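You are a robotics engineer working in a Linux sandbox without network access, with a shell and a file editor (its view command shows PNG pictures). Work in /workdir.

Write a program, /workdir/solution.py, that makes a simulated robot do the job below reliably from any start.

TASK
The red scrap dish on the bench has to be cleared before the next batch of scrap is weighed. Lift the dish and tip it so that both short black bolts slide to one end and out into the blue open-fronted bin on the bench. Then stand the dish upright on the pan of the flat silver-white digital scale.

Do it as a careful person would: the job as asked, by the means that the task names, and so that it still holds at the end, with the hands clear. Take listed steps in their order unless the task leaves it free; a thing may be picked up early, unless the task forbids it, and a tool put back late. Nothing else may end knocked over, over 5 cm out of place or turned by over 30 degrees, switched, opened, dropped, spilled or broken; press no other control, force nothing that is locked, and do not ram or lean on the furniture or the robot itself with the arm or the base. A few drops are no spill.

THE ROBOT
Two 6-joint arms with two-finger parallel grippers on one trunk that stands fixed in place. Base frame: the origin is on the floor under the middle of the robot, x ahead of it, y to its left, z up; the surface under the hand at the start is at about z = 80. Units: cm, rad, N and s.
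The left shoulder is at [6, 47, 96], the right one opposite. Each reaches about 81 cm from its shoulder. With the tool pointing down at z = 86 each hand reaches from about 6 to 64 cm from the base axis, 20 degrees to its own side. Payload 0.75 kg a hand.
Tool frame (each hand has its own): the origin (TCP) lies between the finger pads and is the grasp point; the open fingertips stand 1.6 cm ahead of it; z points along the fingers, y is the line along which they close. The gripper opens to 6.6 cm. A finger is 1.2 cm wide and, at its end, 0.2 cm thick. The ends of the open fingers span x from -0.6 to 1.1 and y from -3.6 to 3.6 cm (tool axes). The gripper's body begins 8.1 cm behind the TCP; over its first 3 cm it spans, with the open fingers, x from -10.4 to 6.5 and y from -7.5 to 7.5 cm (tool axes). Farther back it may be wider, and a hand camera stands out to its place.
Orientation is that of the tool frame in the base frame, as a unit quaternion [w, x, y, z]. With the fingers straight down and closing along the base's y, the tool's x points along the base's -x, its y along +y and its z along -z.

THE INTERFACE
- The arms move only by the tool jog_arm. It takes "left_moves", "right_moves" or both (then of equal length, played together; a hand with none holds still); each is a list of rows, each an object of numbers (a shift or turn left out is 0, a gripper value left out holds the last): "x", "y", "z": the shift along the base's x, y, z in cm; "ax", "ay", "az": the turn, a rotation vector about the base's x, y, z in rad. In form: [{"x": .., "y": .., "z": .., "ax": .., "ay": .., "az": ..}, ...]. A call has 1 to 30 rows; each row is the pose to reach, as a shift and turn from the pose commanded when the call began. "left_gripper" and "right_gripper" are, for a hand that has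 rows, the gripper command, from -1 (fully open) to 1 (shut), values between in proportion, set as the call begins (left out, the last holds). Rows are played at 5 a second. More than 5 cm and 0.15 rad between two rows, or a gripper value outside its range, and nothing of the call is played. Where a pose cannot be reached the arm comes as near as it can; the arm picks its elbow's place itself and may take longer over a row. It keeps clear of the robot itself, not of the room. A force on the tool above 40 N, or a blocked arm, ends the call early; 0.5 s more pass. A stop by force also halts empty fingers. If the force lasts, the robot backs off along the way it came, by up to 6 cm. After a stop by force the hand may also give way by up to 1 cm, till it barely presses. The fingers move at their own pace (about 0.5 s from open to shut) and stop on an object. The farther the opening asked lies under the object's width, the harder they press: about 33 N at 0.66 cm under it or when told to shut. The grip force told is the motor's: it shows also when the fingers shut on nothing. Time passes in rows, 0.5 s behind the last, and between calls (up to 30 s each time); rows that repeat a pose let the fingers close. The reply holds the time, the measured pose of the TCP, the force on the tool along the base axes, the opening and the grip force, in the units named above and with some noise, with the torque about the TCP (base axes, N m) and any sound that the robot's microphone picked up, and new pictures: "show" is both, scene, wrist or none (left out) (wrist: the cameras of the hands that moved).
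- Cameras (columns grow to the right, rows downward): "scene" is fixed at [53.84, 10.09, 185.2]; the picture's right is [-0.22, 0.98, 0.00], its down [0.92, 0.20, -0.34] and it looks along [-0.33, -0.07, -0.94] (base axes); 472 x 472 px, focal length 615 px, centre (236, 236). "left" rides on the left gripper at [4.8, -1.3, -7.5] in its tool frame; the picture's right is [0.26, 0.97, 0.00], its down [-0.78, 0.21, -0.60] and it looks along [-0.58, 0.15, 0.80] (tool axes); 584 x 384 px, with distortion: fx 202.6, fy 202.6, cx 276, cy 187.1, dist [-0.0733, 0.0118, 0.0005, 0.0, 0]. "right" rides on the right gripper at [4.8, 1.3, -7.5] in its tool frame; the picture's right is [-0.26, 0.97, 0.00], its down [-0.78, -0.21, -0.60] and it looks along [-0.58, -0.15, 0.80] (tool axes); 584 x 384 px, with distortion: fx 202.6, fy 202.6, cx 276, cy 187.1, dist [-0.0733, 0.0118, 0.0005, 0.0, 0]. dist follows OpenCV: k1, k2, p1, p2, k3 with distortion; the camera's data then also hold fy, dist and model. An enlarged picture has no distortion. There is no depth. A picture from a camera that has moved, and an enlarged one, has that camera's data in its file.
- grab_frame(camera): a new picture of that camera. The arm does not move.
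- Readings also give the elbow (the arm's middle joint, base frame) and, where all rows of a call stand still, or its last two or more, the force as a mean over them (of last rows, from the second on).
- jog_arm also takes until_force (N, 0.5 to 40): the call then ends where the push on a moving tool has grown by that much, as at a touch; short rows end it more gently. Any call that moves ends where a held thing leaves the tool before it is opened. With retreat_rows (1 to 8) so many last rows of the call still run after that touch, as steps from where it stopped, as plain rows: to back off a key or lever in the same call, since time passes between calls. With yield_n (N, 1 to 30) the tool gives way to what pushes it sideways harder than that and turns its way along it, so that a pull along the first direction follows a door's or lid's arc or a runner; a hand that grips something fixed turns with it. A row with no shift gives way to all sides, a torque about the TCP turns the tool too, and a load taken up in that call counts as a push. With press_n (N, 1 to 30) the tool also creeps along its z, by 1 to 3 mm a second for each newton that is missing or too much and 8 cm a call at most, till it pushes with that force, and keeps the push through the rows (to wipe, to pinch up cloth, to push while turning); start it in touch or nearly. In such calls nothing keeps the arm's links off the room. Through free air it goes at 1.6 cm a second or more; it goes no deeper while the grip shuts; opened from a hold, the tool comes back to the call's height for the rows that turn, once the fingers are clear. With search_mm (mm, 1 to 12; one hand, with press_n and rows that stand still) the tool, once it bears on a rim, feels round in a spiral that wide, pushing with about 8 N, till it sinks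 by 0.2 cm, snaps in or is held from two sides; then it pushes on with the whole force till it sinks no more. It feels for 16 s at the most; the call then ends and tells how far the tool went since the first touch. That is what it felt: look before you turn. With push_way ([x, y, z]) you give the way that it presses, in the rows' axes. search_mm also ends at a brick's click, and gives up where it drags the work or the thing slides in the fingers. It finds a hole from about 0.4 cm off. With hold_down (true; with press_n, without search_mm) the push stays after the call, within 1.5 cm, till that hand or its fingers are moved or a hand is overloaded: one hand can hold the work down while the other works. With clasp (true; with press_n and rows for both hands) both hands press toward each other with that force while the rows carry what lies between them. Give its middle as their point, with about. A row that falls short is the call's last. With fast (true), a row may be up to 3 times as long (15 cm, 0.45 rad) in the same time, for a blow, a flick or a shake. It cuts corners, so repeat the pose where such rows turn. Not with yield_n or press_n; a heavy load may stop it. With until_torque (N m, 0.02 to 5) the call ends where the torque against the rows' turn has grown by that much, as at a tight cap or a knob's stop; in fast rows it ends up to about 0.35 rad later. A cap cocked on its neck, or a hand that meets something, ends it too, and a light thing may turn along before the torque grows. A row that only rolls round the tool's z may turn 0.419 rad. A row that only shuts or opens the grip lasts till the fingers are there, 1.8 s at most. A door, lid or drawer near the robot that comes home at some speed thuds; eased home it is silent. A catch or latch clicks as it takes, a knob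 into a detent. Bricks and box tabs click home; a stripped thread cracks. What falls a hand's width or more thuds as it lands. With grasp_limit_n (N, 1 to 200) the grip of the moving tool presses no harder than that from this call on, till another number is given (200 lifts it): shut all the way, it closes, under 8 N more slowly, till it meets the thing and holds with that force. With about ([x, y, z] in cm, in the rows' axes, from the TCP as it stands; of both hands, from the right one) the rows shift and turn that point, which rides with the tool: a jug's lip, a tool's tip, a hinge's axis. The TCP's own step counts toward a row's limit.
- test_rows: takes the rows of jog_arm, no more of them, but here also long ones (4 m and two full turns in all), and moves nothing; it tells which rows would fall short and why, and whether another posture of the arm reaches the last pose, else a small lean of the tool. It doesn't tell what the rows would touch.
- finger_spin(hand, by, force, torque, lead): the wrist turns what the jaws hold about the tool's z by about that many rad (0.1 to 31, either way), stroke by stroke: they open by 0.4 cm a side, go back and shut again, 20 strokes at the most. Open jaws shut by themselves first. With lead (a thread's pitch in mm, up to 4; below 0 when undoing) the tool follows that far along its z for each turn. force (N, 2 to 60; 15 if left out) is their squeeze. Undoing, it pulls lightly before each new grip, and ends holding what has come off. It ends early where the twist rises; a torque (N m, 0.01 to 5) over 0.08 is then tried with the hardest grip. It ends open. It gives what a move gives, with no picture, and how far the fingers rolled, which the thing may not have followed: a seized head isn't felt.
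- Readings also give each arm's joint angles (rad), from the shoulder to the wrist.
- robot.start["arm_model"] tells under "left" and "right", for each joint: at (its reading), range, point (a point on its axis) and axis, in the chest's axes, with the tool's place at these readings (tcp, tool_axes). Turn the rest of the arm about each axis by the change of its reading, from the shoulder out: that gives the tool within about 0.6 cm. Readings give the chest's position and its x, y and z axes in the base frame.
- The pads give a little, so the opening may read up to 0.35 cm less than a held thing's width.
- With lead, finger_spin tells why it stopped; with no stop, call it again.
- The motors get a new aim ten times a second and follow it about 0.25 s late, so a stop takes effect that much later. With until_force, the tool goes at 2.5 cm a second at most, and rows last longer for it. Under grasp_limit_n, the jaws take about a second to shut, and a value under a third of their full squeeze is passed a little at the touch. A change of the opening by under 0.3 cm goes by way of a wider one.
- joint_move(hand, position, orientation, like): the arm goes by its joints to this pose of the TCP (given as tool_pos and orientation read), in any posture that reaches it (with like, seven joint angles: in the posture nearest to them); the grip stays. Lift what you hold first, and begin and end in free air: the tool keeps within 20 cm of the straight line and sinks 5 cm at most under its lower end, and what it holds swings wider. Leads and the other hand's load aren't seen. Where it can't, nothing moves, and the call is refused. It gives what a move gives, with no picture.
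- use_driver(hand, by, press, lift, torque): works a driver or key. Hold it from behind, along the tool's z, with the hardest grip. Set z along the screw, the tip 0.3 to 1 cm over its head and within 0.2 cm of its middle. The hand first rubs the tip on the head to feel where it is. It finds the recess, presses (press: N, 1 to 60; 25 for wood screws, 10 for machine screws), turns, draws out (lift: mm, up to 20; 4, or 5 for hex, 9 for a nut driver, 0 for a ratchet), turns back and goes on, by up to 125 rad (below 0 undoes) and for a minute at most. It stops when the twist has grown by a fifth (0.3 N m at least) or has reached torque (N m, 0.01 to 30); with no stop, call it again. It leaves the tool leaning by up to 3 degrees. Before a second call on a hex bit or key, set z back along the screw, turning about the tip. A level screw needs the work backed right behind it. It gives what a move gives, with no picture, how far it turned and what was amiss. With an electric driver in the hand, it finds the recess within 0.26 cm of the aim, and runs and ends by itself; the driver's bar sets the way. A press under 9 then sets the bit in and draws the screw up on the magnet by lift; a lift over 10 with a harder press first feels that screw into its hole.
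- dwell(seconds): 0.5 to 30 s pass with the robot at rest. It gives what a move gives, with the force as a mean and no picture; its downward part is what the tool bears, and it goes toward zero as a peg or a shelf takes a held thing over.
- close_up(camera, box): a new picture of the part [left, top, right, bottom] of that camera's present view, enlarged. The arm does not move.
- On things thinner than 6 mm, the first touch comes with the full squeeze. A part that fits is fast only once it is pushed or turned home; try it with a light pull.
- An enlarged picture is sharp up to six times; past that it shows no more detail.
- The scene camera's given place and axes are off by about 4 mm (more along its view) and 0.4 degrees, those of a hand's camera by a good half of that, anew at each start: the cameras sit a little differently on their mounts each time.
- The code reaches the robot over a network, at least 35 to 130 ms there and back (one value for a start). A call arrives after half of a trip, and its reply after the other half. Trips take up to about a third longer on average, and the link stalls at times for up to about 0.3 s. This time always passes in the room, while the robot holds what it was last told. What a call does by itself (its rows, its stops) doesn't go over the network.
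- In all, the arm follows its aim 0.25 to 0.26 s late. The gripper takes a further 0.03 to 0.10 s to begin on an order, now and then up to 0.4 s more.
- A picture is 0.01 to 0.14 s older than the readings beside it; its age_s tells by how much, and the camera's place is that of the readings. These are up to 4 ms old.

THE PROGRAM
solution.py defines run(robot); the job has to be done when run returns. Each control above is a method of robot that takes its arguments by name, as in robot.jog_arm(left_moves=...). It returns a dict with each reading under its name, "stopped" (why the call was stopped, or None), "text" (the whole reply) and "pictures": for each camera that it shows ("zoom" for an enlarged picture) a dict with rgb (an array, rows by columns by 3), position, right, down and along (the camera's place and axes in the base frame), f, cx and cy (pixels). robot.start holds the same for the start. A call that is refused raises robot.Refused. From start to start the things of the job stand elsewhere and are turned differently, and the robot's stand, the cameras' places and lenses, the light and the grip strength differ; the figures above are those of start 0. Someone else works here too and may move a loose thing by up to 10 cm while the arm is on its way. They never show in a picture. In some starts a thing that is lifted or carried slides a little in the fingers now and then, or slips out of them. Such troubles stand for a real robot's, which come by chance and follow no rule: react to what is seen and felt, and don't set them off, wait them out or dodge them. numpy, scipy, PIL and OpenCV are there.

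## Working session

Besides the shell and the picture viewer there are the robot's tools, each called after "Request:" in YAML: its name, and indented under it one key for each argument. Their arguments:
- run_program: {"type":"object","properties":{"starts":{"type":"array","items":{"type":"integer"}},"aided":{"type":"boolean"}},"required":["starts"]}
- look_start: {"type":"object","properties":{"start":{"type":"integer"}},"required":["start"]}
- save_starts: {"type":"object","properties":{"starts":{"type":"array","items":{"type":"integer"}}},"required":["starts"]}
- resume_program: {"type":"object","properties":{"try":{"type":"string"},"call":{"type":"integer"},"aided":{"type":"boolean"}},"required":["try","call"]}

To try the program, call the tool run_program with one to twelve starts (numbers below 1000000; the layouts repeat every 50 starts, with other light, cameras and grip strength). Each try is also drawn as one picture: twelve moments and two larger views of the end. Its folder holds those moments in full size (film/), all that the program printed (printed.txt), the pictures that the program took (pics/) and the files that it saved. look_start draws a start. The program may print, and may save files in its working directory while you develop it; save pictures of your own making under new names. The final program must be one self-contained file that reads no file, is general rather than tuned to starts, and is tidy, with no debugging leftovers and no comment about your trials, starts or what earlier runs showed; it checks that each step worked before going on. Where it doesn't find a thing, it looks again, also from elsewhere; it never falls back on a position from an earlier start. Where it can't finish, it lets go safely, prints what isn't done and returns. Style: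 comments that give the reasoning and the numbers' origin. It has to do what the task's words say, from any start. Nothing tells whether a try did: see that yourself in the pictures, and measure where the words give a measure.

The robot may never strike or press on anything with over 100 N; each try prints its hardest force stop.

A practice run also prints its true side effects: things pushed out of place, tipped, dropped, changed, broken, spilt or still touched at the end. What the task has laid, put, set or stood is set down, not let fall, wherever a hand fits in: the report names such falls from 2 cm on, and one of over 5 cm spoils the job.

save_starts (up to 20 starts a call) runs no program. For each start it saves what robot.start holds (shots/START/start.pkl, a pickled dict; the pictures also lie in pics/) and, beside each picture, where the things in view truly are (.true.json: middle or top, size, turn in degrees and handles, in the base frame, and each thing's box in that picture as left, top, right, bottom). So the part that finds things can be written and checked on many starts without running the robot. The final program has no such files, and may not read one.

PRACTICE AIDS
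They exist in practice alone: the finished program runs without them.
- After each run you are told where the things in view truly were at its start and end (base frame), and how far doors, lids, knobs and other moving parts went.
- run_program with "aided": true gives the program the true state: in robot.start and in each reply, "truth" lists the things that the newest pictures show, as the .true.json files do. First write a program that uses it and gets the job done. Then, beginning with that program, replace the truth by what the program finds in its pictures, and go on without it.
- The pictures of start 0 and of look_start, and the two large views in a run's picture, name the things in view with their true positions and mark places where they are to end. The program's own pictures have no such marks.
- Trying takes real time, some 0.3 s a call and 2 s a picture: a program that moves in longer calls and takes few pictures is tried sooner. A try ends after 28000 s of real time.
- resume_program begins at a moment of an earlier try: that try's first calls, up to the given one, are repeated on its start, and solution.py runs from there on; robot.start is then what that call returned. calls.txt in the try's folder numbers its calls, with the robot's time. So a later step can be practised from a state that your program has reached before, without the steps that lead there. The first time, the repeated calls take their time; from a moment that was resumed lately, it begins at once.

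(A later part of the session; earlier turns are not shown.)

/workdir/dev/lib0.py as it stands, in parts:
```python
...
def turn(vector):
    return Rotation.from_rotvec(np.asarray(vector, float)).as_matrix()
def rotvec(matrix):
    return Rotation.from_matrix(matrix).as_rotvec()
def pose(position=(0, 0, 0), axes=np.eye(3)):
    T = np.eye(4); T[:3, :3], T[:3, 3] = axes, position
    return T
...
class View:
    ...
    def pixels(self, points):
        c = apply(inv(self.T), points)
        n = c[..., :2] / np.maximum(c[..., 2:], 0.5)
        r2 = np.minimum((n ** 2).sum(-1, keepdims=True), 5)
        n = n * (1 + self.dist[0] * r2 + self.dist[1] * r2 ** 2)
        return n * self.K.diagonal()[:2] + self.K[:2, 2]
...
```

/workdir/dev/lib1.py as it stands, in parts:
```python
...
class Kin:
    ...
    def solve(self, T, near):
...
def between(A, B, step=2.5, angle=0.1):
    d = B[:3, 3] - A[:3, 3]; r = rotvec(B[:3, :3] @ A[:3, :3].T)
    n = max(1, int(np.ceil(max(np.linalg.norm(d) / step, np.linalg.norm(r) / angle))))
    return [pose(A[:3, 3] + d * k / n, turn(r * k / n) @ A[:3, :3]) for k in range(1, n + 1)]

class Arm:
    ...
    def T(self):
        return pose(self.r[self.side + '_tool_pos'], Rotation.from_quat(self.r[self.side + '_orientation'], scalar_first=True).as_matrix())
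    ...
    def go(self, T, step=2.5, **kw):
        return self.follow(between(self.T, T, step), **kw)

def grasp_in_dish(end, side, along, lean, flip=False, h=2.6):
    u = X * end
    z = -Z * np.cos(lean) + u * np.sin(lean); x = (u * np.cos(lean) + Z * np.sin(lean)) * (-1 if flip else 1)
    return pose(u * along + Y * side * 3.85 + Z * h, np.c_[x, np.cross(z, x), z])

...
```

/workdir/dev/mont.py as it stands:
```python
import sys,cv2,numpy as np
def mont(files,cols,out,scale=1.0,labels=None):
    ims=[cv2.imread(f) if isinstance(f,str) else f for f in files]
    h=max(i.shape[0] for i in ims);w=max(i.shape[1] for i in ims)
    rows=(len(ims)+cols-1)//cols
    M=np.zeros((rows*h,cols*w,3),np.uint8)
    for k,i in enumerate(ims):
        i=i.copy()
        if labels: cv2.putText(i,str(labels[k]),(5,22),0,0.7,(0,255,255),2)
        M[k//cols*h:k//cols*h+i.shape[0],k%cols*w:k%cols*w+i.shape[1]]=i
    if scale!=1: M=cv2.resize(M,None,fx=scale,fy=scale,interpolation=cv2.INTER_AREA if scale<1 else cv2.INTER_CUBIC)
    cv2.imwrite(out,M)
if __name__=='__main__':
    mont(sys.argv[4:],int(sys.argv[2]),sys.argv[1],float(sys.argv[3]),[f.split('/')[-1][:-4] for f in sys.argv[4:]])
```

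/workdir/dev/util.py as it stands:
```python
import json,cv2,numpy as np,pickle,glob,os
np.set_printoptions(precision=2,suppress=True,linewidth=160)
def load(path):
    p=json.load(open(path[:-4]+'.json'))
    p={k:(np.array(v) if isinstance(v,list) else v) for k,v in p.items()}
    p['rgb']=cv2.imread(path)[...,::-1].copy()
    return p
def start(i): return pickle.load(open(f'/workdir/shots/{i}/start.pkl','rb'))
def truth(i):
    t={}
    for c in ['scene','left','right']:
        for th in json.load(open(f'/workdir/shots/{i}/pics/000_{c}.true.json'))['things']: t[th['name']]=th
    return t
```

View /workdir/dev/m.png

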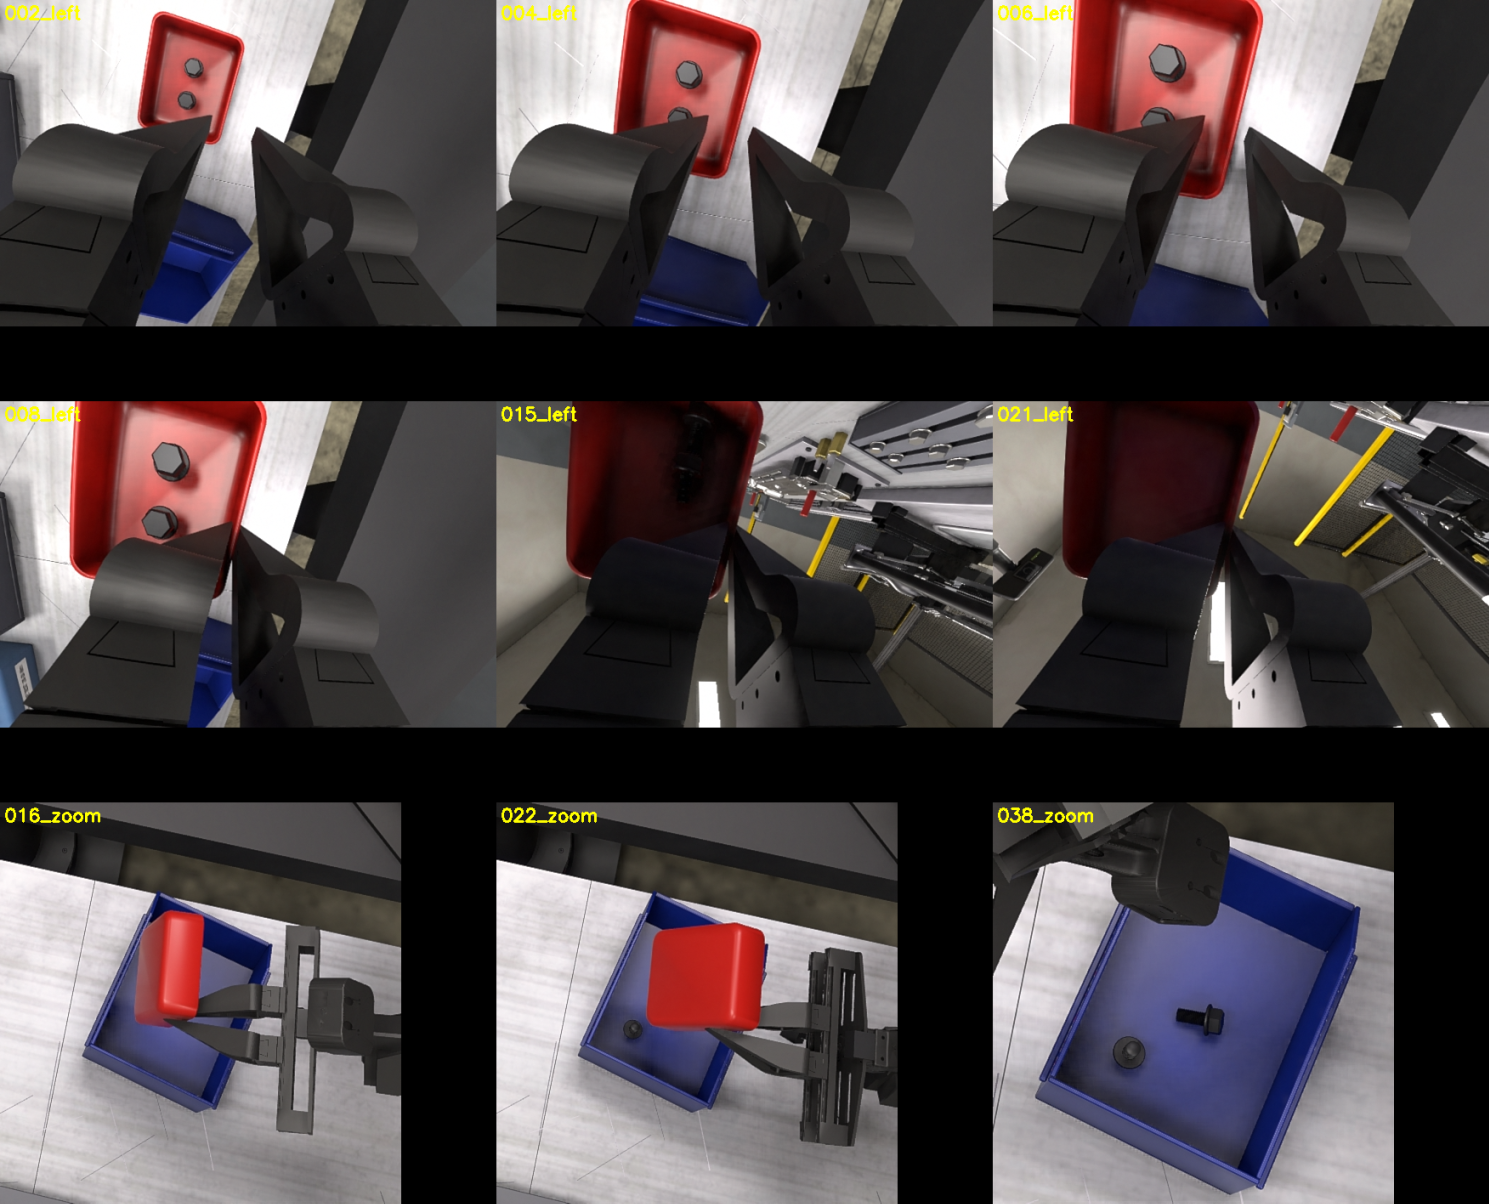

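```bash
cd /workdir; cat > dev/exp2.py <<'E'

import pickle
def run(robot):
    rng = np.random.default_rng(1)
    arms = {s: Arm(robot, s) for s in ('left', 'right')}
    log = []
    def mv(a, T, tag, **kw):
        path = between(a.cmd, T, kw.pop('step', 2.5))
        base = a.cmd
        for i in range(0, len(path), 30):
            rows = [dict(zip(('x', 'y', 'z', 'ax', 'ay', 'az'), map(float, np.r_[P[:3, 3] - base[:3, 3], rotvec(P[:3, :3] @ base[:3, :3].T)]))) for P in path[i:i + 30]]
            a.r = robot.jog_arm(**{a.side + '_moves': rows}, **kw)
            base = path[min(i + 30, len(path)) - 1]
        a.cmd = T
        log.append((a.side, tag, T, a.T, a.q, a.kin.solve(T, a.q), a.r[a.side + '_contact_force'], a.r['stopped']))
    for a in arms.values():
        a.cmd = a.T
        mv(a, a.cmd, 'start')
    for side, sg in (('left', 1), ('right', -1)):
        a, o = arms[side], arms['right' if sg > 0 else 'left']
        mv(o, pose([28, -35 * sg, 112], o.cmd[:3, :3]), 'park')
        D = pose([35, 0, 92], turn(-Z * np.pi / 2 * sg))
        T0 = D @ grasp_in_dish(1, -sg, -2, np.radians(20))
        mv(a, T0, 'go')
        for k in range(22):
            mv(a, pose(T0[:3, 3] + rng.uniform(-3, 3, 3), turn(rng.uniform(-.1, .1, 3)) @ T0[:3, :3]), 'rnd')
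            if k % 7 == 0:
                a.r = robot.dwell(seconds=2.0)
                log.append((a.side, 'dwell', a.cmd, a.T, a.q, a.kin.solve(a.cmd, a.q), a.r[a.side + '_contact_force'], None))
        mv(a, pose([0, 0, 4]) @ T0, 'up')
        mv(a, T0, 'down')
        for d in [0.5] * 6 + [-0.5] * 6:
            mv(a, pose([d, 0, 0]) @ a.cmd, 'x')
    pickle.dump(log, open('fric.pkl', 'wb'))
E
cat dev/lib0.py dev/lib1.py dev/exp2.py > solution.py
```

```text
(no output)
```

Request:
run_program:
  starts: [1,2]
  aided: true

```text
start 1: the program ran to its end; ended at 104 s after 86 calls; force stops 0; side effects: none; picture: runs/006_start1/film.png
truly, at the start (base frame, cm): scrap dish middle [35.0, 0.0, 81.5], turned -90.0 degrees; reject bin middle [31.8, 31.8, 83.7], turned 87.0 degrees; short reject bolt middle [35.0, 1.5, 81.6], turned -90.0 degrees; short reject bolt middle [35.0, -1.5, 81.6], turned -90.0 degrees; digital scale pan top [37.8, -22.0, 81.8], turned -90.0 degrees; digital scale middle [36.0, -22.0, 80.9], turned -90.0 degrees; digital scale tare button middle [27.4, -27.5, 81.9], slid to -0.0 (shut 0.0, open 0.2); direction switch middle [61.4, 39.0, 107.5], slid to 0.0 (shut 0.0, open 1.2); flange bolt middle [54.5, 15.5, 82.6], turned -90.0 degrees; battery pack middle [62.0, 42.0, 111.9], turned -90.0 degrees; flange bolt middle [54.5, 11.0, 82.6], turned -67.0 degrees; flange bolt middle [54.5, 6.5, 82.6], turned -44.0 degrees; flange bolt middle [58.0, 15.5, 82.6], turned -21.0 degrees; alignment pin middle [54.5, -5.0, 82.7], turned -70.0 degrees; left nest clamp middle [60.5, -11.9, 88.2], turned to 0.0 degrees (shut 0.0, open 100.0); test bolt middle [60.0, 27.5, 85.6], turned to 0.0 degrees (shut 0.0,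 open 790.0)
truly, at the end (base frame, cm): scrap dish middle [35.0, 0.0, 81.5], turned -90.0 degrees; reject bin middle [31.8, 31.8, 83.7], turned 87.0 degrees; short reject bolt middle [35.0, 1.5, 81.6], turned -90.0 degrees; short reject bolt middle [35.0, -1.5, 81.6], turned -90.0 degrees; digital scale pan top [37.8, -22.0, 81.8], turned -90.0 degrees; digital scale middle [36.0, -22.0, 80.9], turned -90.0 degrees; alignment pin middle [54.5, -1.5, 82.7], turned -90.0 degrees; alignment pin middle [54.5, -5.0, 82.7], turned -70.0 degrees; flange bolt middle [54.5, 6.5, 82.6], turned -44.0 degrees; digital scale tare button middle [27.4, -27.5, 81.9], slid to -0.0 (shut 0.0, open 0.2); flange bolt middle [54.5, 11.0, 82.6], turned -67.0 degrees; flange bolt middle [58.0, 6.5, 82.6], turned 25.0 degrees; flange bolt middle [54.5, 15.5, 82.6], turned -90.0 degrees; left nest clamp middle [60.5, -11.9, 88.2], turned to 0.0 degrees (shut 0.0, open 100.0); flange bolt middle [58.0, 11.0, 82.6], turned 2.0 degrees; bolt tray middle [58.0, 11.0, 81.8], turned -90.0 degrees
truly, parts that move: digital scale tare button slides from 0 (shut) to 2 (open) mm: -0 at the start, -0 to -0 on the way, -0 at the end; direction switch slides from 0 (shut) to 12 (open) mm: 0 at the start, 0 to 0 on the way, 0 at the end; left nest clamp turns from 0 (shut) to 100 (open) degrees: 0 at the start, 0 to 0 on the way, 0 at the end; test bolt turns from 0 (shut) to 790 (open) degrees: 0 at the start, 0 to 0 on the way, 0 at the end

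start 2: the program ran to its end; ended at 105 s after 86 calls; force stops 0; side effects: none; picture: runs/006_start2/film.png
truly, at the start (base frame, cm): scrap dish middle [40.0, 0.0, 81.5], turned -90.0 degrees; reject bin middle [37.4, 22.4, 83.7], turned 133.0 degrees; short reject bolt middle [40.0, 1.5, 81.6], turned -90.0 degrees; short reject bolt middle [40.0, -1.5, 81.6], turned -90.0 degrees; digital scale pan top [42.8, -22.0, 81.8], turned -90.0 degrees; digital scale tare button middle [32.4, -27.5, 81.9], slid to -0.0 (shut 0.0, open 0.2); digital scale middle [41.0, -22.0, 80.9], turned -90.0 degrees; flange bolt middle [59.5, 11.0, 82.6], turned -67.0 degrees; flange bolt middle [59.5, 6.5, 82.6], turned -44.0 degrees; flange bolt middle [59.5, 15.5, 82.6], turned -90.0 degrees
truly, at the end (base frame, cm): scrap dish middle [40.0, 0.0, 81.5], turned -90.0 degrees; reject bin middle [37.4, 22.4, 83.7], turned 133.0 degrees; short reject bolt middle [40.0, 1.5, 81.6], turned -90.0 degrees; short reject bolt middle [40.0, -1.5, 81.6], turned -90.0 degrees; digital scale pan top [42.8, -22.0, 81.8], turned -90.0 degrees; digital scale middle [41.0, -22.0, 80.9], turned -90.0 degrees; digital scale tare button middle [32.4, -27.5, 81.9], slid to -0.0 (shut 0.0, open 0.2); alignment pin middle [59.5, -1.5, 82.7], turned -90.0 degrees; alignment pin middle [59.5, -5.0, 82.7], turned -70.0 degrees; flange bolt middle [59.5, 6.5, 82.6], turned -44.0 degrees; flange bolt middle [59.5, 11.0, 82.6], turned -67.0 degrees; flange bolt middle [63.0, 6.5, 82.6], turned 25.0 degrees; flange bolt middle [59.5, 15.5, 82.6], turned -90.0 degrees; flange bolt middle [63.0, 11.0, 82.6], turned 2.0 degrees; bolt tray middle [63.0, 11.0, 81.8], turned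 -90.0 degrees; left nest clamp middle [65.5, -12.0, 88.2], turned to 0.0 degrees (shut 0.0, open 100.0)
truly, parts that move: digital scale tare button slides from 0 (shut) to 2 (open) mm: -0 at the start, -0 to -0 on the way, -0 at the end; left nest clamp turns from 0 (shut) to 100 (open) degrees: 0 at the start, 0 to 0 on the way, 0 at the end
```

```bash
cd /workdir; cat > dev/t4.py <<'E'
import sys;sys.path.insert(0,'dev')
from util import *
import cv2
W=np.full((4*260,6*260,3),255,'uint8')
row=0
for st in (1,2):
  log=pickle.load(open(f'runs/006_start{st}/fric.pkl','rb'))
  for side in ('left','right'):
    L=[l for l in log if l[0]==side]
    pts=[]
    for a,b in zip(L,L[1:]):
        if b[1] in('rnd','x','up','down'): pts.append((b[5]-a[4],b[5]-b[4]))
        if st==1 and side=='left' and b[1] in('x','dwell','down','up') or a[1]=='start': print(side,b[1],b[3][:3,3]-b[2][:3,3],(b[5]-b[4])*1000,b[6])
    pts=np.array(pts)
    for j in range(6):
        o=np.array([j*260+130,row*260+130])
        cv2.line(W,tuple(o-[120,0]),tuple(o+[120,0]),(200,200,200));cv2.line(W,tuple(o-[0,120]),tuple(o+[0,120]),(200,200,200))
        for k in range(-3,4): cv2.line(W,tuple(o+[-5,k*30]),tuple(o+[5,k*30]),(200,200,200))
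        cv2.putText(W,f'{st}{side} J{j}',tuple(o-[120,110]),0,.5,(0,0,0))
        for x,y in pts[:,:,j]: cv2.circle(W,(int(o[0]+np.clip(x*1000,-120,120)),int(o[1]-y*3000)),2,(0,0,255),-1)
    row+=1
cv2.imwrite('dev/m.png',W)
E
python3 dev/t4.py
```

```text
left go [-0.01  0.38  0.39] [ -5.16   4.97  10.83  29.03 -28.75 -18.49] [-0.5, 2.5, 4.2]
left dwell [-0.18  0.24 -0.58] [ -7.1  -15.11   8.9   19.2  -22.84 -22.87] [4.9, -7.5, 1.1]
left dwell [-0.16  0.44 -0.08] [ -6.32   3.54  -5.11  25.89 -15.34 -18.24] [-8.4, 12.4, -2.1]
left dwell [-0.13  0.29  0.01] [ -4.69  -0.26   7.09  21.82 -23.91 -18.66] [-7.9, 13.6, -2.1]
left dwell [-0.13  0.3   0.22] [ -6.3    5.3    3.6   25.53 -20.73 -23.95] [-1.5, 3.6, 4.0]
left up [-0.28  0.26 -1.24] [-10.16 -16.91  -7.09  27.89  -7.75 -19.11] [-3.3, 4.8, -6.5]
left down [-0.18  0.29  0.48] [ -9.16  11.97   3.83  29.03 -19.75 -20.49] [1.0, -2.8, 6.5]
left x [-0.27  0.44  0.07] [ -9.23  12.14 -10.73  29.12  -9.55 -20.11] [-9.7, 14.1, -2.7]
left x [-0.24  0.42  0.01] [ -9.2    9.5   -9.65  29.14  -9.18 -20.52] [-10.3, 14.2, -2.9]
left x [-0.27  0.42  0.02] [ -9.06  10.05 -10.94  29.07  -8.65 -21.72] [-10.8, 13.4, -2.9]
left x [-0.3   0.42  0.04] [ -9.81   9.78  -7.61  29.91 -10.94 -22.72] [-10.7, 14.5, -3.5]
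left x [-0.27  0.35 -0.03] [ -9.46   5.72  -4.66  29.68 -12.05 -21.5 ] [-11.1, 14.4, -2.9]
left x [-0.34  0.33 -0.03] [-10.99   6.85  -7.12  29.37 -10.98 -22.08] [-11.0, 14.1, -2.5]
left x [ 0.06  0.26 -0.05] [ -4.46  -3.28   9.34  27.68 -19.05 -16.5 ] [4.7, -4.6, 4.4]
left x [ 0.    0.32 -0.61] [ -3.81 -13.22   8.39  25.91 -21.94 -15.72] [7.4, -9.2, 4.4]
left x [-0.01  0.24 -0.97] [ -4.06 -22.95  14.06  24.07 -22.65 -17.72] [8.7, -11.1, 2.2]
left x [-0.05  0.32 -1.56] [ -4.2  -32.5    8.35  24.14 -19.18 -16.52] [11.2, -15.4, -0.2]
left x [ 0.07  0.29 -1.72] [ -4.23 -38.86  12.27  24.12 -21.55 -15.11] [12.4, -16.8, 0.5]
left x [-0.07  0.27 -1.55] [ -5.16 -34.03  10.83  25.03 -23.75 -18.49] [11.9, -15.8, -1.4]
right park [0.09 0.   0.21] [ 10.17  -5.27  12.61 -10.98 -11.67   9.02] [9.8, 6.2, 7.1]
left go [-0.15  0.32  0.68] [ -9.    15.16   1.98  33.89 -18.14 -25.15] [3.1, -3.4, 7.3]
right park [0.04 0.31 0.33] [ -0.55  -9.1   19.65 -13.21 -13.86  -1.37] [9.4, 6.0, 7.4]
```

View /workdir/dev/m.png

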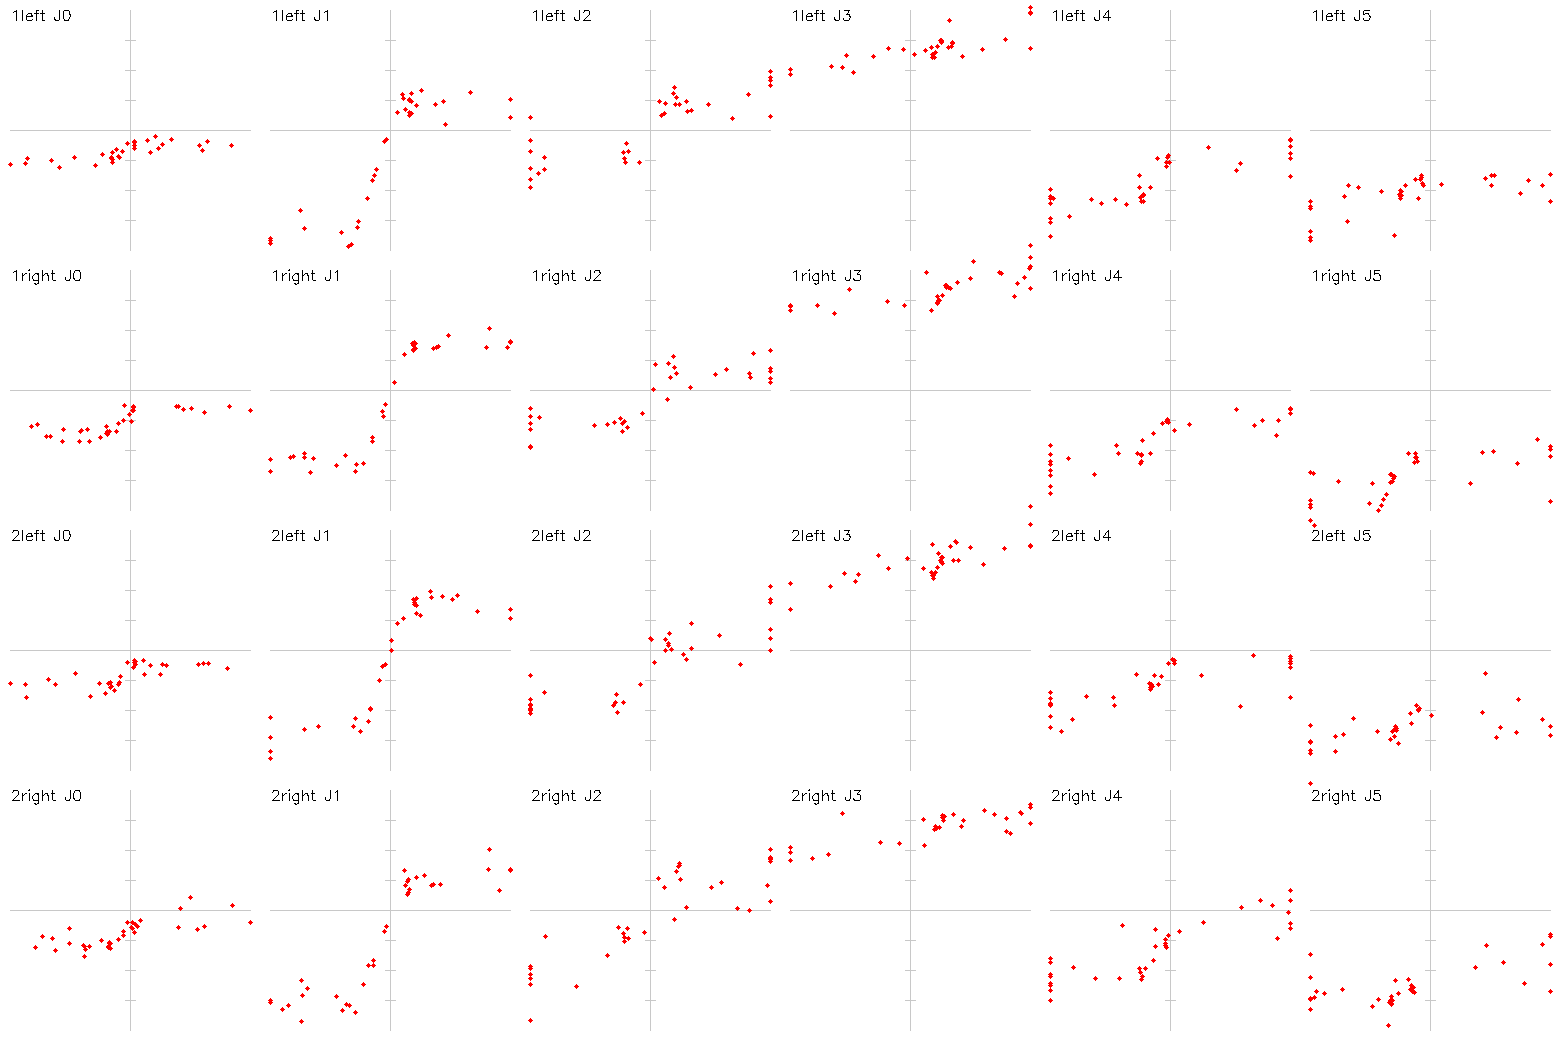

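```bash
cd /workdir
cat > dev/exp3.py <<'E'

import pickle
def zoom(robot, v, P, half):
    u, w = v.pixels(np.array(P)); h = half * v.K[0, 0] / np.linalg.norm(P - v.T[:3, 3])
    return robot.close_up(camera='scene', box=[int(max(0, u - h)), int(max(0, w - h)), int(min(471, u + h)), int(min(471, w + h))])
def run(robot):
    s = robot.start
    L, R = Arm(robot, 'left'), Arm(robot, 'right')
    L.go(pose([17, 24, 112], L.T[:3, :3]))
    R.go(pose([17, -24, 112], R.T[:3, :3]), show='both')
    print(L.q, R.q)
    sc = View(R.r['pictures']['scene'])
    t = {x['name']: x for x in R.r['truth']}
    out = {'truth': t, 'scene': R.r['pictures']['scene'], 'right': R.r['pictures']['right']}
    for n, h in (('scrap dish', 9), ('reject bin', 13), ('digital scale', 16)):
        out[n] = zoom(robot, sc, np.array(t[n]['centre']), h)['pictures']['zoom']
    pickle.dump(out, open('data.pkl', 'wb'))
E
cat dev/lib0.py dev/lib1.py dev/exp3.py > solution.py
```

```text
(no output)
```

Request:
run_program:
  starts: [1,4,6,7,9,13,18,19]
  aided: true

```text
start 1: the program ran to its end; ended at 4 s after 5 calls; force stops 0; side effects: none; picture: runs/007_start1/film.png
truly, at the start (base frame, cm): scrap dish middle [35.0, 0.0, 81.5], turned -90.0 degrees; reject bin middle [31.8, 31.8, 83.7], turned 87.0 degrees; short reject bolt middle [35.0, 1.5, 81.6], turned -90.0 degrees; short reject bolt middle [35.0, -1.5, 81.6], turned -90.0 degrees; digital scale pan top [37.8, -22.0, 81.8], turned -90.0 degrees; digital scale middle [36.0, -22.0, 80.9], turned -90.0 degrees; digital scale tare button middle [27.4, -27.5, 81.9], slid to -0.0 (shut 0.0, open 0.2); direction switch middle [61.4, 39.0, 107.5], slid to 0.0 (shut 0.0, open 1.2); flange bolt middle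 [54.5, 15.5, 82.6], turned -90.0 degrees; battery pack middle [62.0, 42.0, 111.9], turned -90.0 degrees; flange bolt middle [54.5, 11.0, 82.6], turned -67.0 degrees; flange bolt middle [54.5, 6.5, 82.6], turned -44.0 degrees; flange bolt middle [58.0, 15.5, 82.6], turned -21.0 degrees; alignment pin middle [54.5, -5.0, 82.7], turned -70.0 degrees; left nest clamp middle [60.5, -11.9, 88.2], turned to 0.0 degrees (shut 0.0, open 100.0); test bolt middle [60.0, 27.5, 85.6], turned to 0.0 degrees (shut 0.0, open 790.0)
truly, at the end (base frame, cm): scrap dish middle [35.0, 0.0, 81.5], turned -90.0 degrees; reject bin middle [31.8, 31.8, 83.7], turned 87.0 degrees; short reject bolt middle [35.0, 1.5, 81.6], turned -90.0 degrees; short reject bolt middle [35.0, -1.5, 81.6], turned -90.0 degrees; digital scale pan top [37.8, -22.0, 81.8], turned -90.0 degrees; digital scale tare button middle [27.4, -27.5, 81.9], slid to -0.0 (shut 0.0, open 0.2); digital scale middle [36.0, -22.0, 80.9], turned -90.0 degrees
truly, parts that move: digital scale tare button slides from 0 (shut) to 2 (open) mm: -0 at the start, -0 to -0 on the way, -0 at the end; direction switch slides from 0 (shut) to 12 (open) mm: 0 at the start, 0 to 0 on the way, 0 at the end; left nest clamp turns from 0 (shut) to 100 (open) degrees: 0 at the start, 0 to 0 on the way, 0 at the end; test bolt turns from 0 (shut) to 790 (open) degrees: 0 at the start, 0 to 0 on the way, 0 at the end
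[ 1.117 -0.311  1.693  0.002  1.775  1.117] [ 1.121 -0.309  1.684  0.002  1.778  1.121]

start 4: the program ran to its end; ended at 5 s after 5 calls; force stops 0; side effects: none; picture: runs/007_start4/film.png
truly, at the start (base frame, cm): scrap dish middle [40.0, -5.0, 81.5], turned -90.0 degrees; reject bin middle [36.9, 20.8, 83.7], turned -179.0 degrees; short reject bolt middle [40.0, -3.5, 81.6], turned -90.0 degrees; short reject bolt middle [40.0, -6.5, 81.6], turned -90.0 degrees; digital scale pan top [42.8, -27.0, 81.8], turned -90.0 degrees; digital scale tare button middle [32.4, -32.5, 81.9], slid to -0.0 (shut 0.0, open 0.2); digital scale middle [41.0, -27.0, 80.9], turned -90.0 degrees; left nest clamp middle [65.5, -16.9, 88.2], turned to 0.0 degrees (shut 0.0, open 100.0); alignment pin middle [59.5, -10.0, 82.7], turned -70.0 degrees; flange bolt middle [59.5, 10.5, 82.6], turned -90.0 degrees; flange bolt middle [59.5, 6.0, 82.6], turned -67.0 degrees; alignment pin middle [59.5, -6.5, 82.7], turned -90.0 degrees; flange bolt middle [59.5, 1.5, 82.6], turned -44.0 degrees
truly, at the end (base frame, cm): scrap dish middle [40.0, -5.0, 81.5], turned -90.0 degrees; reject bin middle [36.9, 20.8, 83.7], turned -179.0 degrees; short reject bolt middle [40.0, -3.5, 81.6], turned -90.0 degrees; short reject bolt middle [40.0, -6.5, 81.6], turned -90.0 degrees; digital scale pan top [42.8, -27.0, 81.8], turned -90.0 degrees; digital scale tare button middle [32.4, -32.5, 81.9], slid to -0.0 (shut 0.0, open 0.2); digital scale middle [41.0, -27.0, 80.9], turned -90.0 degrees
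truly, parts that move: digital scale tare button slides from 0 (shut) to 2 (open) mm: -0 at the start, -0 to -0 on the way, -0 at the end; left nest clamp turns from 0 (shut) to 100 (open) degrees: 0 at the start, 0 to 0 on the way, 0 at the end
[ 1.121 -0.309  1.681  0.     1.785  1.121] [ 1.121 -0.307  1.679 -0.002  1.78   1.117]

start 6: the program ran to its end; ended at 5 s after 5 calls; force stops 0; side effects: none; picture: runs/007_start6/film.png
truly, at the start (base frame, cm): scrap dish middle [35.0, 0.0, 81.5], turned -90.0 degrees; reject bin middle [34.7, 22.4, 83.7], turned -100.0 degrees; short reject bolt middle [35.0, 1.5, 81.6], turned -90.0 degrees; short reject bolt middle [35.0, -1.5, 81.6], turned -90.0 degrees; digital scale pan top [37.8, -22.0, 81.8], turned -90.0 degrees; digital scale middle [36.0, -22.0, 80.9], turned -90.0 degrees; digital scale tare button middle [27.4, -27.5, 81.9], slid to -0.0 (shut 0.0, open 0.2); direction switch middle [61.4, 39.0, 107.5], slid to 0.0 (shut 0.0, open 1.2); flange bolt middle [54.5, 15.5, 82.6], turned -90.0 degrees; flange bolt middle [54.5, 11.0, 82.6], turned -67.0 degrees; flange bolt middle [54.5, 6.5, 82.6], turned -44.0 degrees; battery pack middle [62.0, 42.0, 111.9], turned -90.0 degrees; flange bolt middle [58.0, 15.5, 82.6], turned -21.0 degrees; flange bolt middle [58.0, 11.0, 82.6], turned 2.0 degrees; test bolt middle [60.0, 27.5, 85.6], turned to 0.0 degrees (shut 0.0, open 790.0); flange bolt middle [58.0, 6.5, 82.6], turned 25.0 degrees
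truly, at the end (base frame, cm): scrap dish middle [35.0, 0.0, 81.5], turned -90.0 degrees; reject bin middle [34.7, 22.4, 83.7], turned -100.0 degrees; short reject bolt middle [35.0, 1.5, 81.6], turned -90.0 degrees; short reject bolt middle [35.0, -1.5, 81.6], turned -90.0 degrees; digital scale pan top [37.8, -22.0, 81.8], turned -90.0 degrees; digital scale tare button middle [27.4, -27.5, 81.9], slid to -0.0 (shut 0.0, open 0.2); digital scale middle [36.0, -22.0, 80.9], turned -90.0 degrees
truly, parts that move: digital scale tare button slides from 0 (shut) to 2 (open) mm: -0 at the start, -0 to -0 on the way, -0 at the end; direction switch slides from 0 (shut) to 12 (open) mm: 0 at the start, 0 to 0 on the way, 0 at the end; test bolt turns from 0 (shut) to 790 (open) degrees: 0 at the start, 0 to 0 on the way, 0 at the end; left nest clamp turns from 0 (shut) to 100 (open) degrees: 0 at the start, 0 to 0 on the way, 0 at the end
[ 1.122 -0.305  1.681 -0.003  1.782  1.119] [ 1.121 -0.304  1.679  0.     1.782  1.119]

start 7: the program ran to its end; ended at 4 s after 5 calls; force stops 0; side effects: none; picture: runs/007_start7/film.png
truly, at the start (base frame, cm): scrap dish middle [35.0, 5.0, 81.5], turned -90.0 degrees; reject bin middle [37.5, 33.5, 83.7], turned -151.0 degrees; short reject bolt middle [35.0, 6.5, 81.6], turned -90.0 degrees; short reject bolt middle [35.0, 3.5, 81.6], turned -90.0 degrees; digital scale pan top [37.8, -17.0, 81.8], turned -90.0 degrees; digital scale middle [36.0, -17.0, 80.9], turned -90.0 degrees; digital scale tare button middle [27.4, -22.5, 81.9], slid to -0.0 (shut 0.0, open 0.2); left nest clamp middle [60.5, -6.9, 88.2], turned to 0.0 degrees (shut 0.0, open 100.0); direction switch middle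 [61.4, 44.0, 107.5], slid to 0.0 (shut 0.0, open 1.2); alignment pin middle [54.5, 0.0, 82.7], turned -70.0 degrees; flange bolt middle [54.5, 20.5, 82.6], turned -90.0 degrees; flange bolt middle [54.5, 16.0, 82.6], turned -67.0 degrees; alignment pin middle [54.5, 3.5, 82.7], turned -90.0 degrees; battery pack middle [62.0, 47.0, 111.9], turned -90.0 degrees; flange bolt middle [54.5, 11.5, 82.6], turned -44.0 degrees; flange bolt middle [58.0, 20.5, 82.6], turned -21.0 degrees
truly, at the end (base frame, cm): scrap dish middle [35.0, 5.0, 81.5], turned -90.0 degrees; reject bin middle [37.5, 33.5, 83.7], turned -151.0 degrees; short reject bolt middle [35.0, 6.5, 81.6], turned -90.0 degrees; short reject bolt middle [35.0, 3.5, 81.6], turned -90.0 degrees; digital scale pan top [37.8, -17.0, 81.8], turned -90.0 degrees; digital scale tare button middle [27.4, -22.5, 81.9], slid to -0.0 (shut 0.0, open 0.2); digital scale middle [36.0, -17.0, 80.9], turned -90.0 degrees
truly, parts that move: digital scale tare button slides from 0 (shut) to 2 (open) mm: -0 at the start, -0 to -0 on the way, -0 at the end; left nest clamp turns from 0 (shut) to 100 (open) degrees: 0 at the start, 0 to 0 on the way, 0 at the end; direction switch slides from 0 (shut) to 12 (open) mm: 0 at the start, 0 to 0 on the way, 0 at the end
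[ 1.121 -0.309  1.693 -0.003  1.777  1.119] [ 1.129 -0.307  1.682 -0.002  1.78   1.126]

start 9: the program ran to its end; ended at 5 s after 5 calls; force stops 0; side effects: none; picture: runs/007_start9/film.png
truly, at the start (base frame, cm): scrap dish middle [35.0, 0.0, 81.5], turned -90.0 degrees; reject bin middle [36.1, 34.2, 83.7], turned -95.0 degrees; short reject bolt middle [35.0, 1.5, 81.6], turned -90.0 degrees; short reject bolt middle [35.0, -1.5, 81.6], turned -90.0 degrees; digital scale pan top [37.8, -22.0, 81.8], turned -90.0 degrees; digital scale middle [36.0, -22.0, 80.9], turned -90.0 degrees; digital scale tare button middle [27.4, -27.5, 81.9], slid to -0.0 (shut 0.0, open 0.2); flange bolt middle [54.5, 11.0, 82.6], turned -67.0 degrees; flange bolt middle [54.5, 15.5, 82.6], turned -90.0 degrees; alignment pin middle [54.5, -5.0, 82.7], turned -70.0 degrees; left nest clamp middle [60.5, -11.9, 88.2], turned to 0.0 degrees (shut 0.0, open 100.0); flange bolt middle [54.5, 6.5, 82.6], turned -44.0 degrees; alignment pin middle [54.5, -1.5, 82.7], turned -90.0 degrees; flange bolt middle [58.0, 11.0, 82.6], turned 2.0 degrees; flange bolt middle [58.0, 15.5, 82.6], turned -21.0 degrees; flange bolt middle [58.0, 6.5, 82.6], turned 25.0 degrees
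truly, at the end (base frame, cm): scrap dish middle [35.0, 0.0, 81.5], turned -90.0 degrees; reject bin middle [36.1, 34.2, 83.7], turned -95.0 degrees; short reject bolt middle [35.0, 1.5, 81.6], turned -90.0 degrees; short reject bolt middle [35.0, -1.5, 81.6], turned -90.0 degrees; digital scale pan top [37.8, -22.0, 81.8], turned -90.0 degrees; digital scale tare button middle [27.4, -27.5, 81.9], slid to -0.0 (shut 0.0, open 0.2); digital scale middle [36.0, -22.0, 80.9], turned -90.0 degrees
truly, parts that move: digital scale tare button slides from 0 (shut) to 2 (open) mm: -0 at the start, -0 to -0 on the way, -0 at the end; left nest clamp turns from 0 (shut) to 100 (open) degrees: 0 at the start, 0 to 0 on the way, 0 at the end
[ 1.122 -0.304  1.679  0.     1.78   1.121] [ 1.127 -0.305  1.679  0.     1.782  1.126]

start 13: the program ran to its end; ended at 5 s after 5 calls; force stops 0; side effects: none; picture: runs/007_start13/film.png
truly, at the start (base frame, cm): scrap dish middle [35.0, 0.0, 81.5], turned -90.0 degrees; reject bin middle [29.3, 31.4, 83.7], turned -13.0 degrees; short reject bolt middle [35.0, 1.5, 81.6], turned -90.0 degrees; short reject bolt middle [35.0, -1.5, 81.6], turned -90.0 degrees; digital scale pan top [37.8, -22.0, 81.8], turned -90.0 degrees; digital scale middle [36.0, -22.0, 80.9], turned -90.0 degrees; digital scale tare button middle [27.4, -27.5, 81.9], slid to -0.0 (shut 0.0, open 0.2); direction switch middle [61.4, 39.0, 107.5], slid to 0.0 (shut 0.0, open 1.2); battery pack middle [62.0, 42.0, 111.9], turned -90.0 degrees; alignment pin middle [54.5, -5.0, 82.7], turned -70.0 degrees; left nest clamp middle [60.5, -11.9, 88.2], turned to 0.0 degrees (shut 0.0, open 100.0); alignment pin middle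 [54.5, -1.5, 82.7], turned -90.0 degrees; flange bolt middle [54.5, 15.5, 82.6], turned -90.0 degrees; flange bolt middle [54.5, 11.0, 82.6], turned -67.0 degrees; flange bolt middle [54.5, 6.5, 82.6], turned -44.0 degrees; cordless nutrunner middle [62.0, 42.0, 95.3], turned -90.0 degrees
truly, at the end (base frame, cm): scrap dish middle [35.0, 0.0, 81.5], turned -90.0 degrees; reject bin middle [29.3, 31.4, 83.7], turned -13.0 degrees; short reject bolt middle [35.0, 1.5, 81.6], turned -90.0 degrees; short reject bolt middle [35.0, -1.5, 81.6], turned -90.0 degrees; digital scale pan top [37.8, -22.0, 81.8], turned -90.0 degrees; digital scale tare button middle [27.4, -27.5, 81.9], slid to -0.0 (shut 0.0, open 0.2); digital scale middle [36.0, -22.0, 80.9], turned -90.0 degrees
truly, parts that move: digital scale tare button slides from 0 (shut) to 2 (open) mm: -0 at the start, -0 to -0 on the way, -0 at the end; direction switch slides from 0 (shut) to 12 (open) mm: 0 at the start, 0 to 0 on the way, 0 at the end; left nest clamp turns from 0 (shut) to 100 (open) degrees: 0 at the start, 0 to 0 on the way, 0 at the end
[ 1.126 -0.307  1.691  0.     1.777  1.124] [ 1.115 -0.307  1.684  0.     1.777  1.112]

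start 18: the program ran to its end; ended at 4 s after 5 calls; force stops 0; side effects: none; picture: runs/007_start18/film.png
truly, at the start (base frame, cm): scrap dish middle [40.0, 5.0, 81.5], turned -90.0 degrees; reject bin middle [46.1, 24.1, 83.7], turned 166.0 degrees; short reject bolt middle [40.0, 6.5, 81.6], turned -90.0 degrees; short reject bolt middle [40.0, 3.5, 81.6], turned -90.0 degrees; digital scale pan top [42.8, -17.0, 81.8], turned -90.0 degrees; digital scale tare button middle [32.4, -22.5, 81.9], slid to -0.0 (shut 0.0, open 0.2); digital scale middle [41.0, -17.0, 80.9], turned -90.0 degrees; flange bolt middle [59.5, 20.5, 82.6], turned -90.0 degrees; flange bolt middle [59.5, 16.0, 82.6], turned -67.0 degrees; flange bolt middle [59.5, 11.5, 82.6], turned -44.0 degrees; flange bolt middle [63.0, 20.5, 82.6], turned -21.0 degrees; direction switch middle [66.4, 44.0, 107.5], slid to 0.0 (shut 0.0, open 1.2); flange bolt middle [63.0, 16.0, 82.6], turned 2.0 degrees
truly, at the end (base frame, cm): scrap dish middle [40.0, 5.0, 81.5], turned -90.0 degrees; reject bin middle [46.1, 24.1, 83.7], turned 166.0 degrees; short reject bolt middle [40.0, 6.5, 81.6], turned -90.0 degrees; short reject bolt middle [40.0, 3.5, 81.6], turned -90.0 degrees; digital scale pan top [42.8, -17.0, 81.8], turned -90.0 degrees; digital scale tare button middle [32.4, -22.5, 81.9], slid to -0.0 (shut 0.0, open 0.2); digital scale middle [41.0, -17.0, 80.9], turned -90.0 degrees
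truly, parts that move: digital scale tare button slides from 0 (shut) to 2 (open) mm: -0 at the start, -0 to -0 on the way, -0 at the end; direction switch slides from 0 (shut) to 12 (open) mm: 0 at the start, 0 to 0 on the way, 0 at the end
[ 1.119 -0.309  1.688  0.003  1.78   1.119] [ 1.117 -0.311  1.684  0.003  1.782  1.117]

start 19: the program ran to its end; ended at 4 s after 5 calls; force stops 0; side effects: none; picture: runs/007_start19/film.png
truly, at the start (base frame, cm): scrap dish middle [35.0, 0.0, 81.5], turned -90.0 degrees; reject bin middle [42.9, 15.7, 83.7], turned 3.0 degrees; short reject bolt middle [35.0, 1.5, 81.6], turned -90.0 degrees; short reject bolt middle [35.0, -1.5, 81.6], turned -90.0 degrees; digital scale pan top [37.8, -22.0, 81.8], turned -90.0 degrees; digital scale tare button middle [27.4, -27.5, 81.9], slid to -0.0 (shut 0.0, open 0.2); digital scale middle [36.0, -22.0, 80.9], turned -90.0 degrees; flange bolt middle [54.5, 6.5, 82.6], turned -44.0 degrees; flange bolt middle [54.5, 11.0, 82.6], turned -67.0 degrees; flange bolt middle [54.5, 15.5, 82.6], turned -90.0 degrees; alignment pin middle [54.5, -1.5, 82.7], turned -90.0 degrees; flange bolt middle [58.0, 6.5, 82.6], turned 25.0 degrees; flange bolt middle [58.0, 11.0, 82.6], turned 2.0 degrees; left nest clamp middle [60.5, -11.9, 88.2], turned to 0.0 degrees (shut 0.0, open 100.0); alignment pin middle [54.5, -5.0, 82.7], turned -70.0 degrees; flange bolt middle [58.0, 15.5, 82.6], turned -21.0 degrees
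truly, at the end (base frame, cm): scrap dish middle [35.0, 0.0, 81.5], turned -90.0 degrees; reject bin middle [42.9, 15.7, 83.7], turned 3.0 degrees; short reject bolt middle [35.0, 1.5, 81.6], turned -90.0 degrees; short reject bolt middle [35.0, -1.5, 81.6], turned -90.0 degrees; digital scale pan top [37.8, -22.0, 81.8], turned -90.0 degrees; digital scale tare button middle [27.4, -27.5, 81.9], slid to -0.0 (shut 0.0, open 0.2); digital scale middle [36.0, -22.0, 80.9], turned -90.0 degrees
truly, parts that move: digital scale tare button slides from 0 (shut) to 2 (open) mm: -0 at the start, -0 to -0 on the way, -0 at the end; left nest clamp turns from 0 (shut) to 100 (open) degrees: 0 at the start, 0 to 0 on the way, 0 at the end
[ 1.129 -0.302  1.665  0.     1.794  1.126] [ 1.115 -0.307  1.682  0.002  1.782  1.112]
```

```bash
cd /workdir; cat > dev/t5.py <<'E'
import sys;sys.path.insert(0,'dev')
from util import *
from mont import mont
S=[1,6,7,9,19]
D=[pickle.load(open(f'runs/007_start{s}/data.pkl','rb')) for s in S]
mont([d[k]['rgb'][...,::-1] for k in ['scene','reject bin','digital scale'] for d in D],5,'dev/m.png',0.75,S*3)
E
python3 dev/t5.py
```

```text
(no output)
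```

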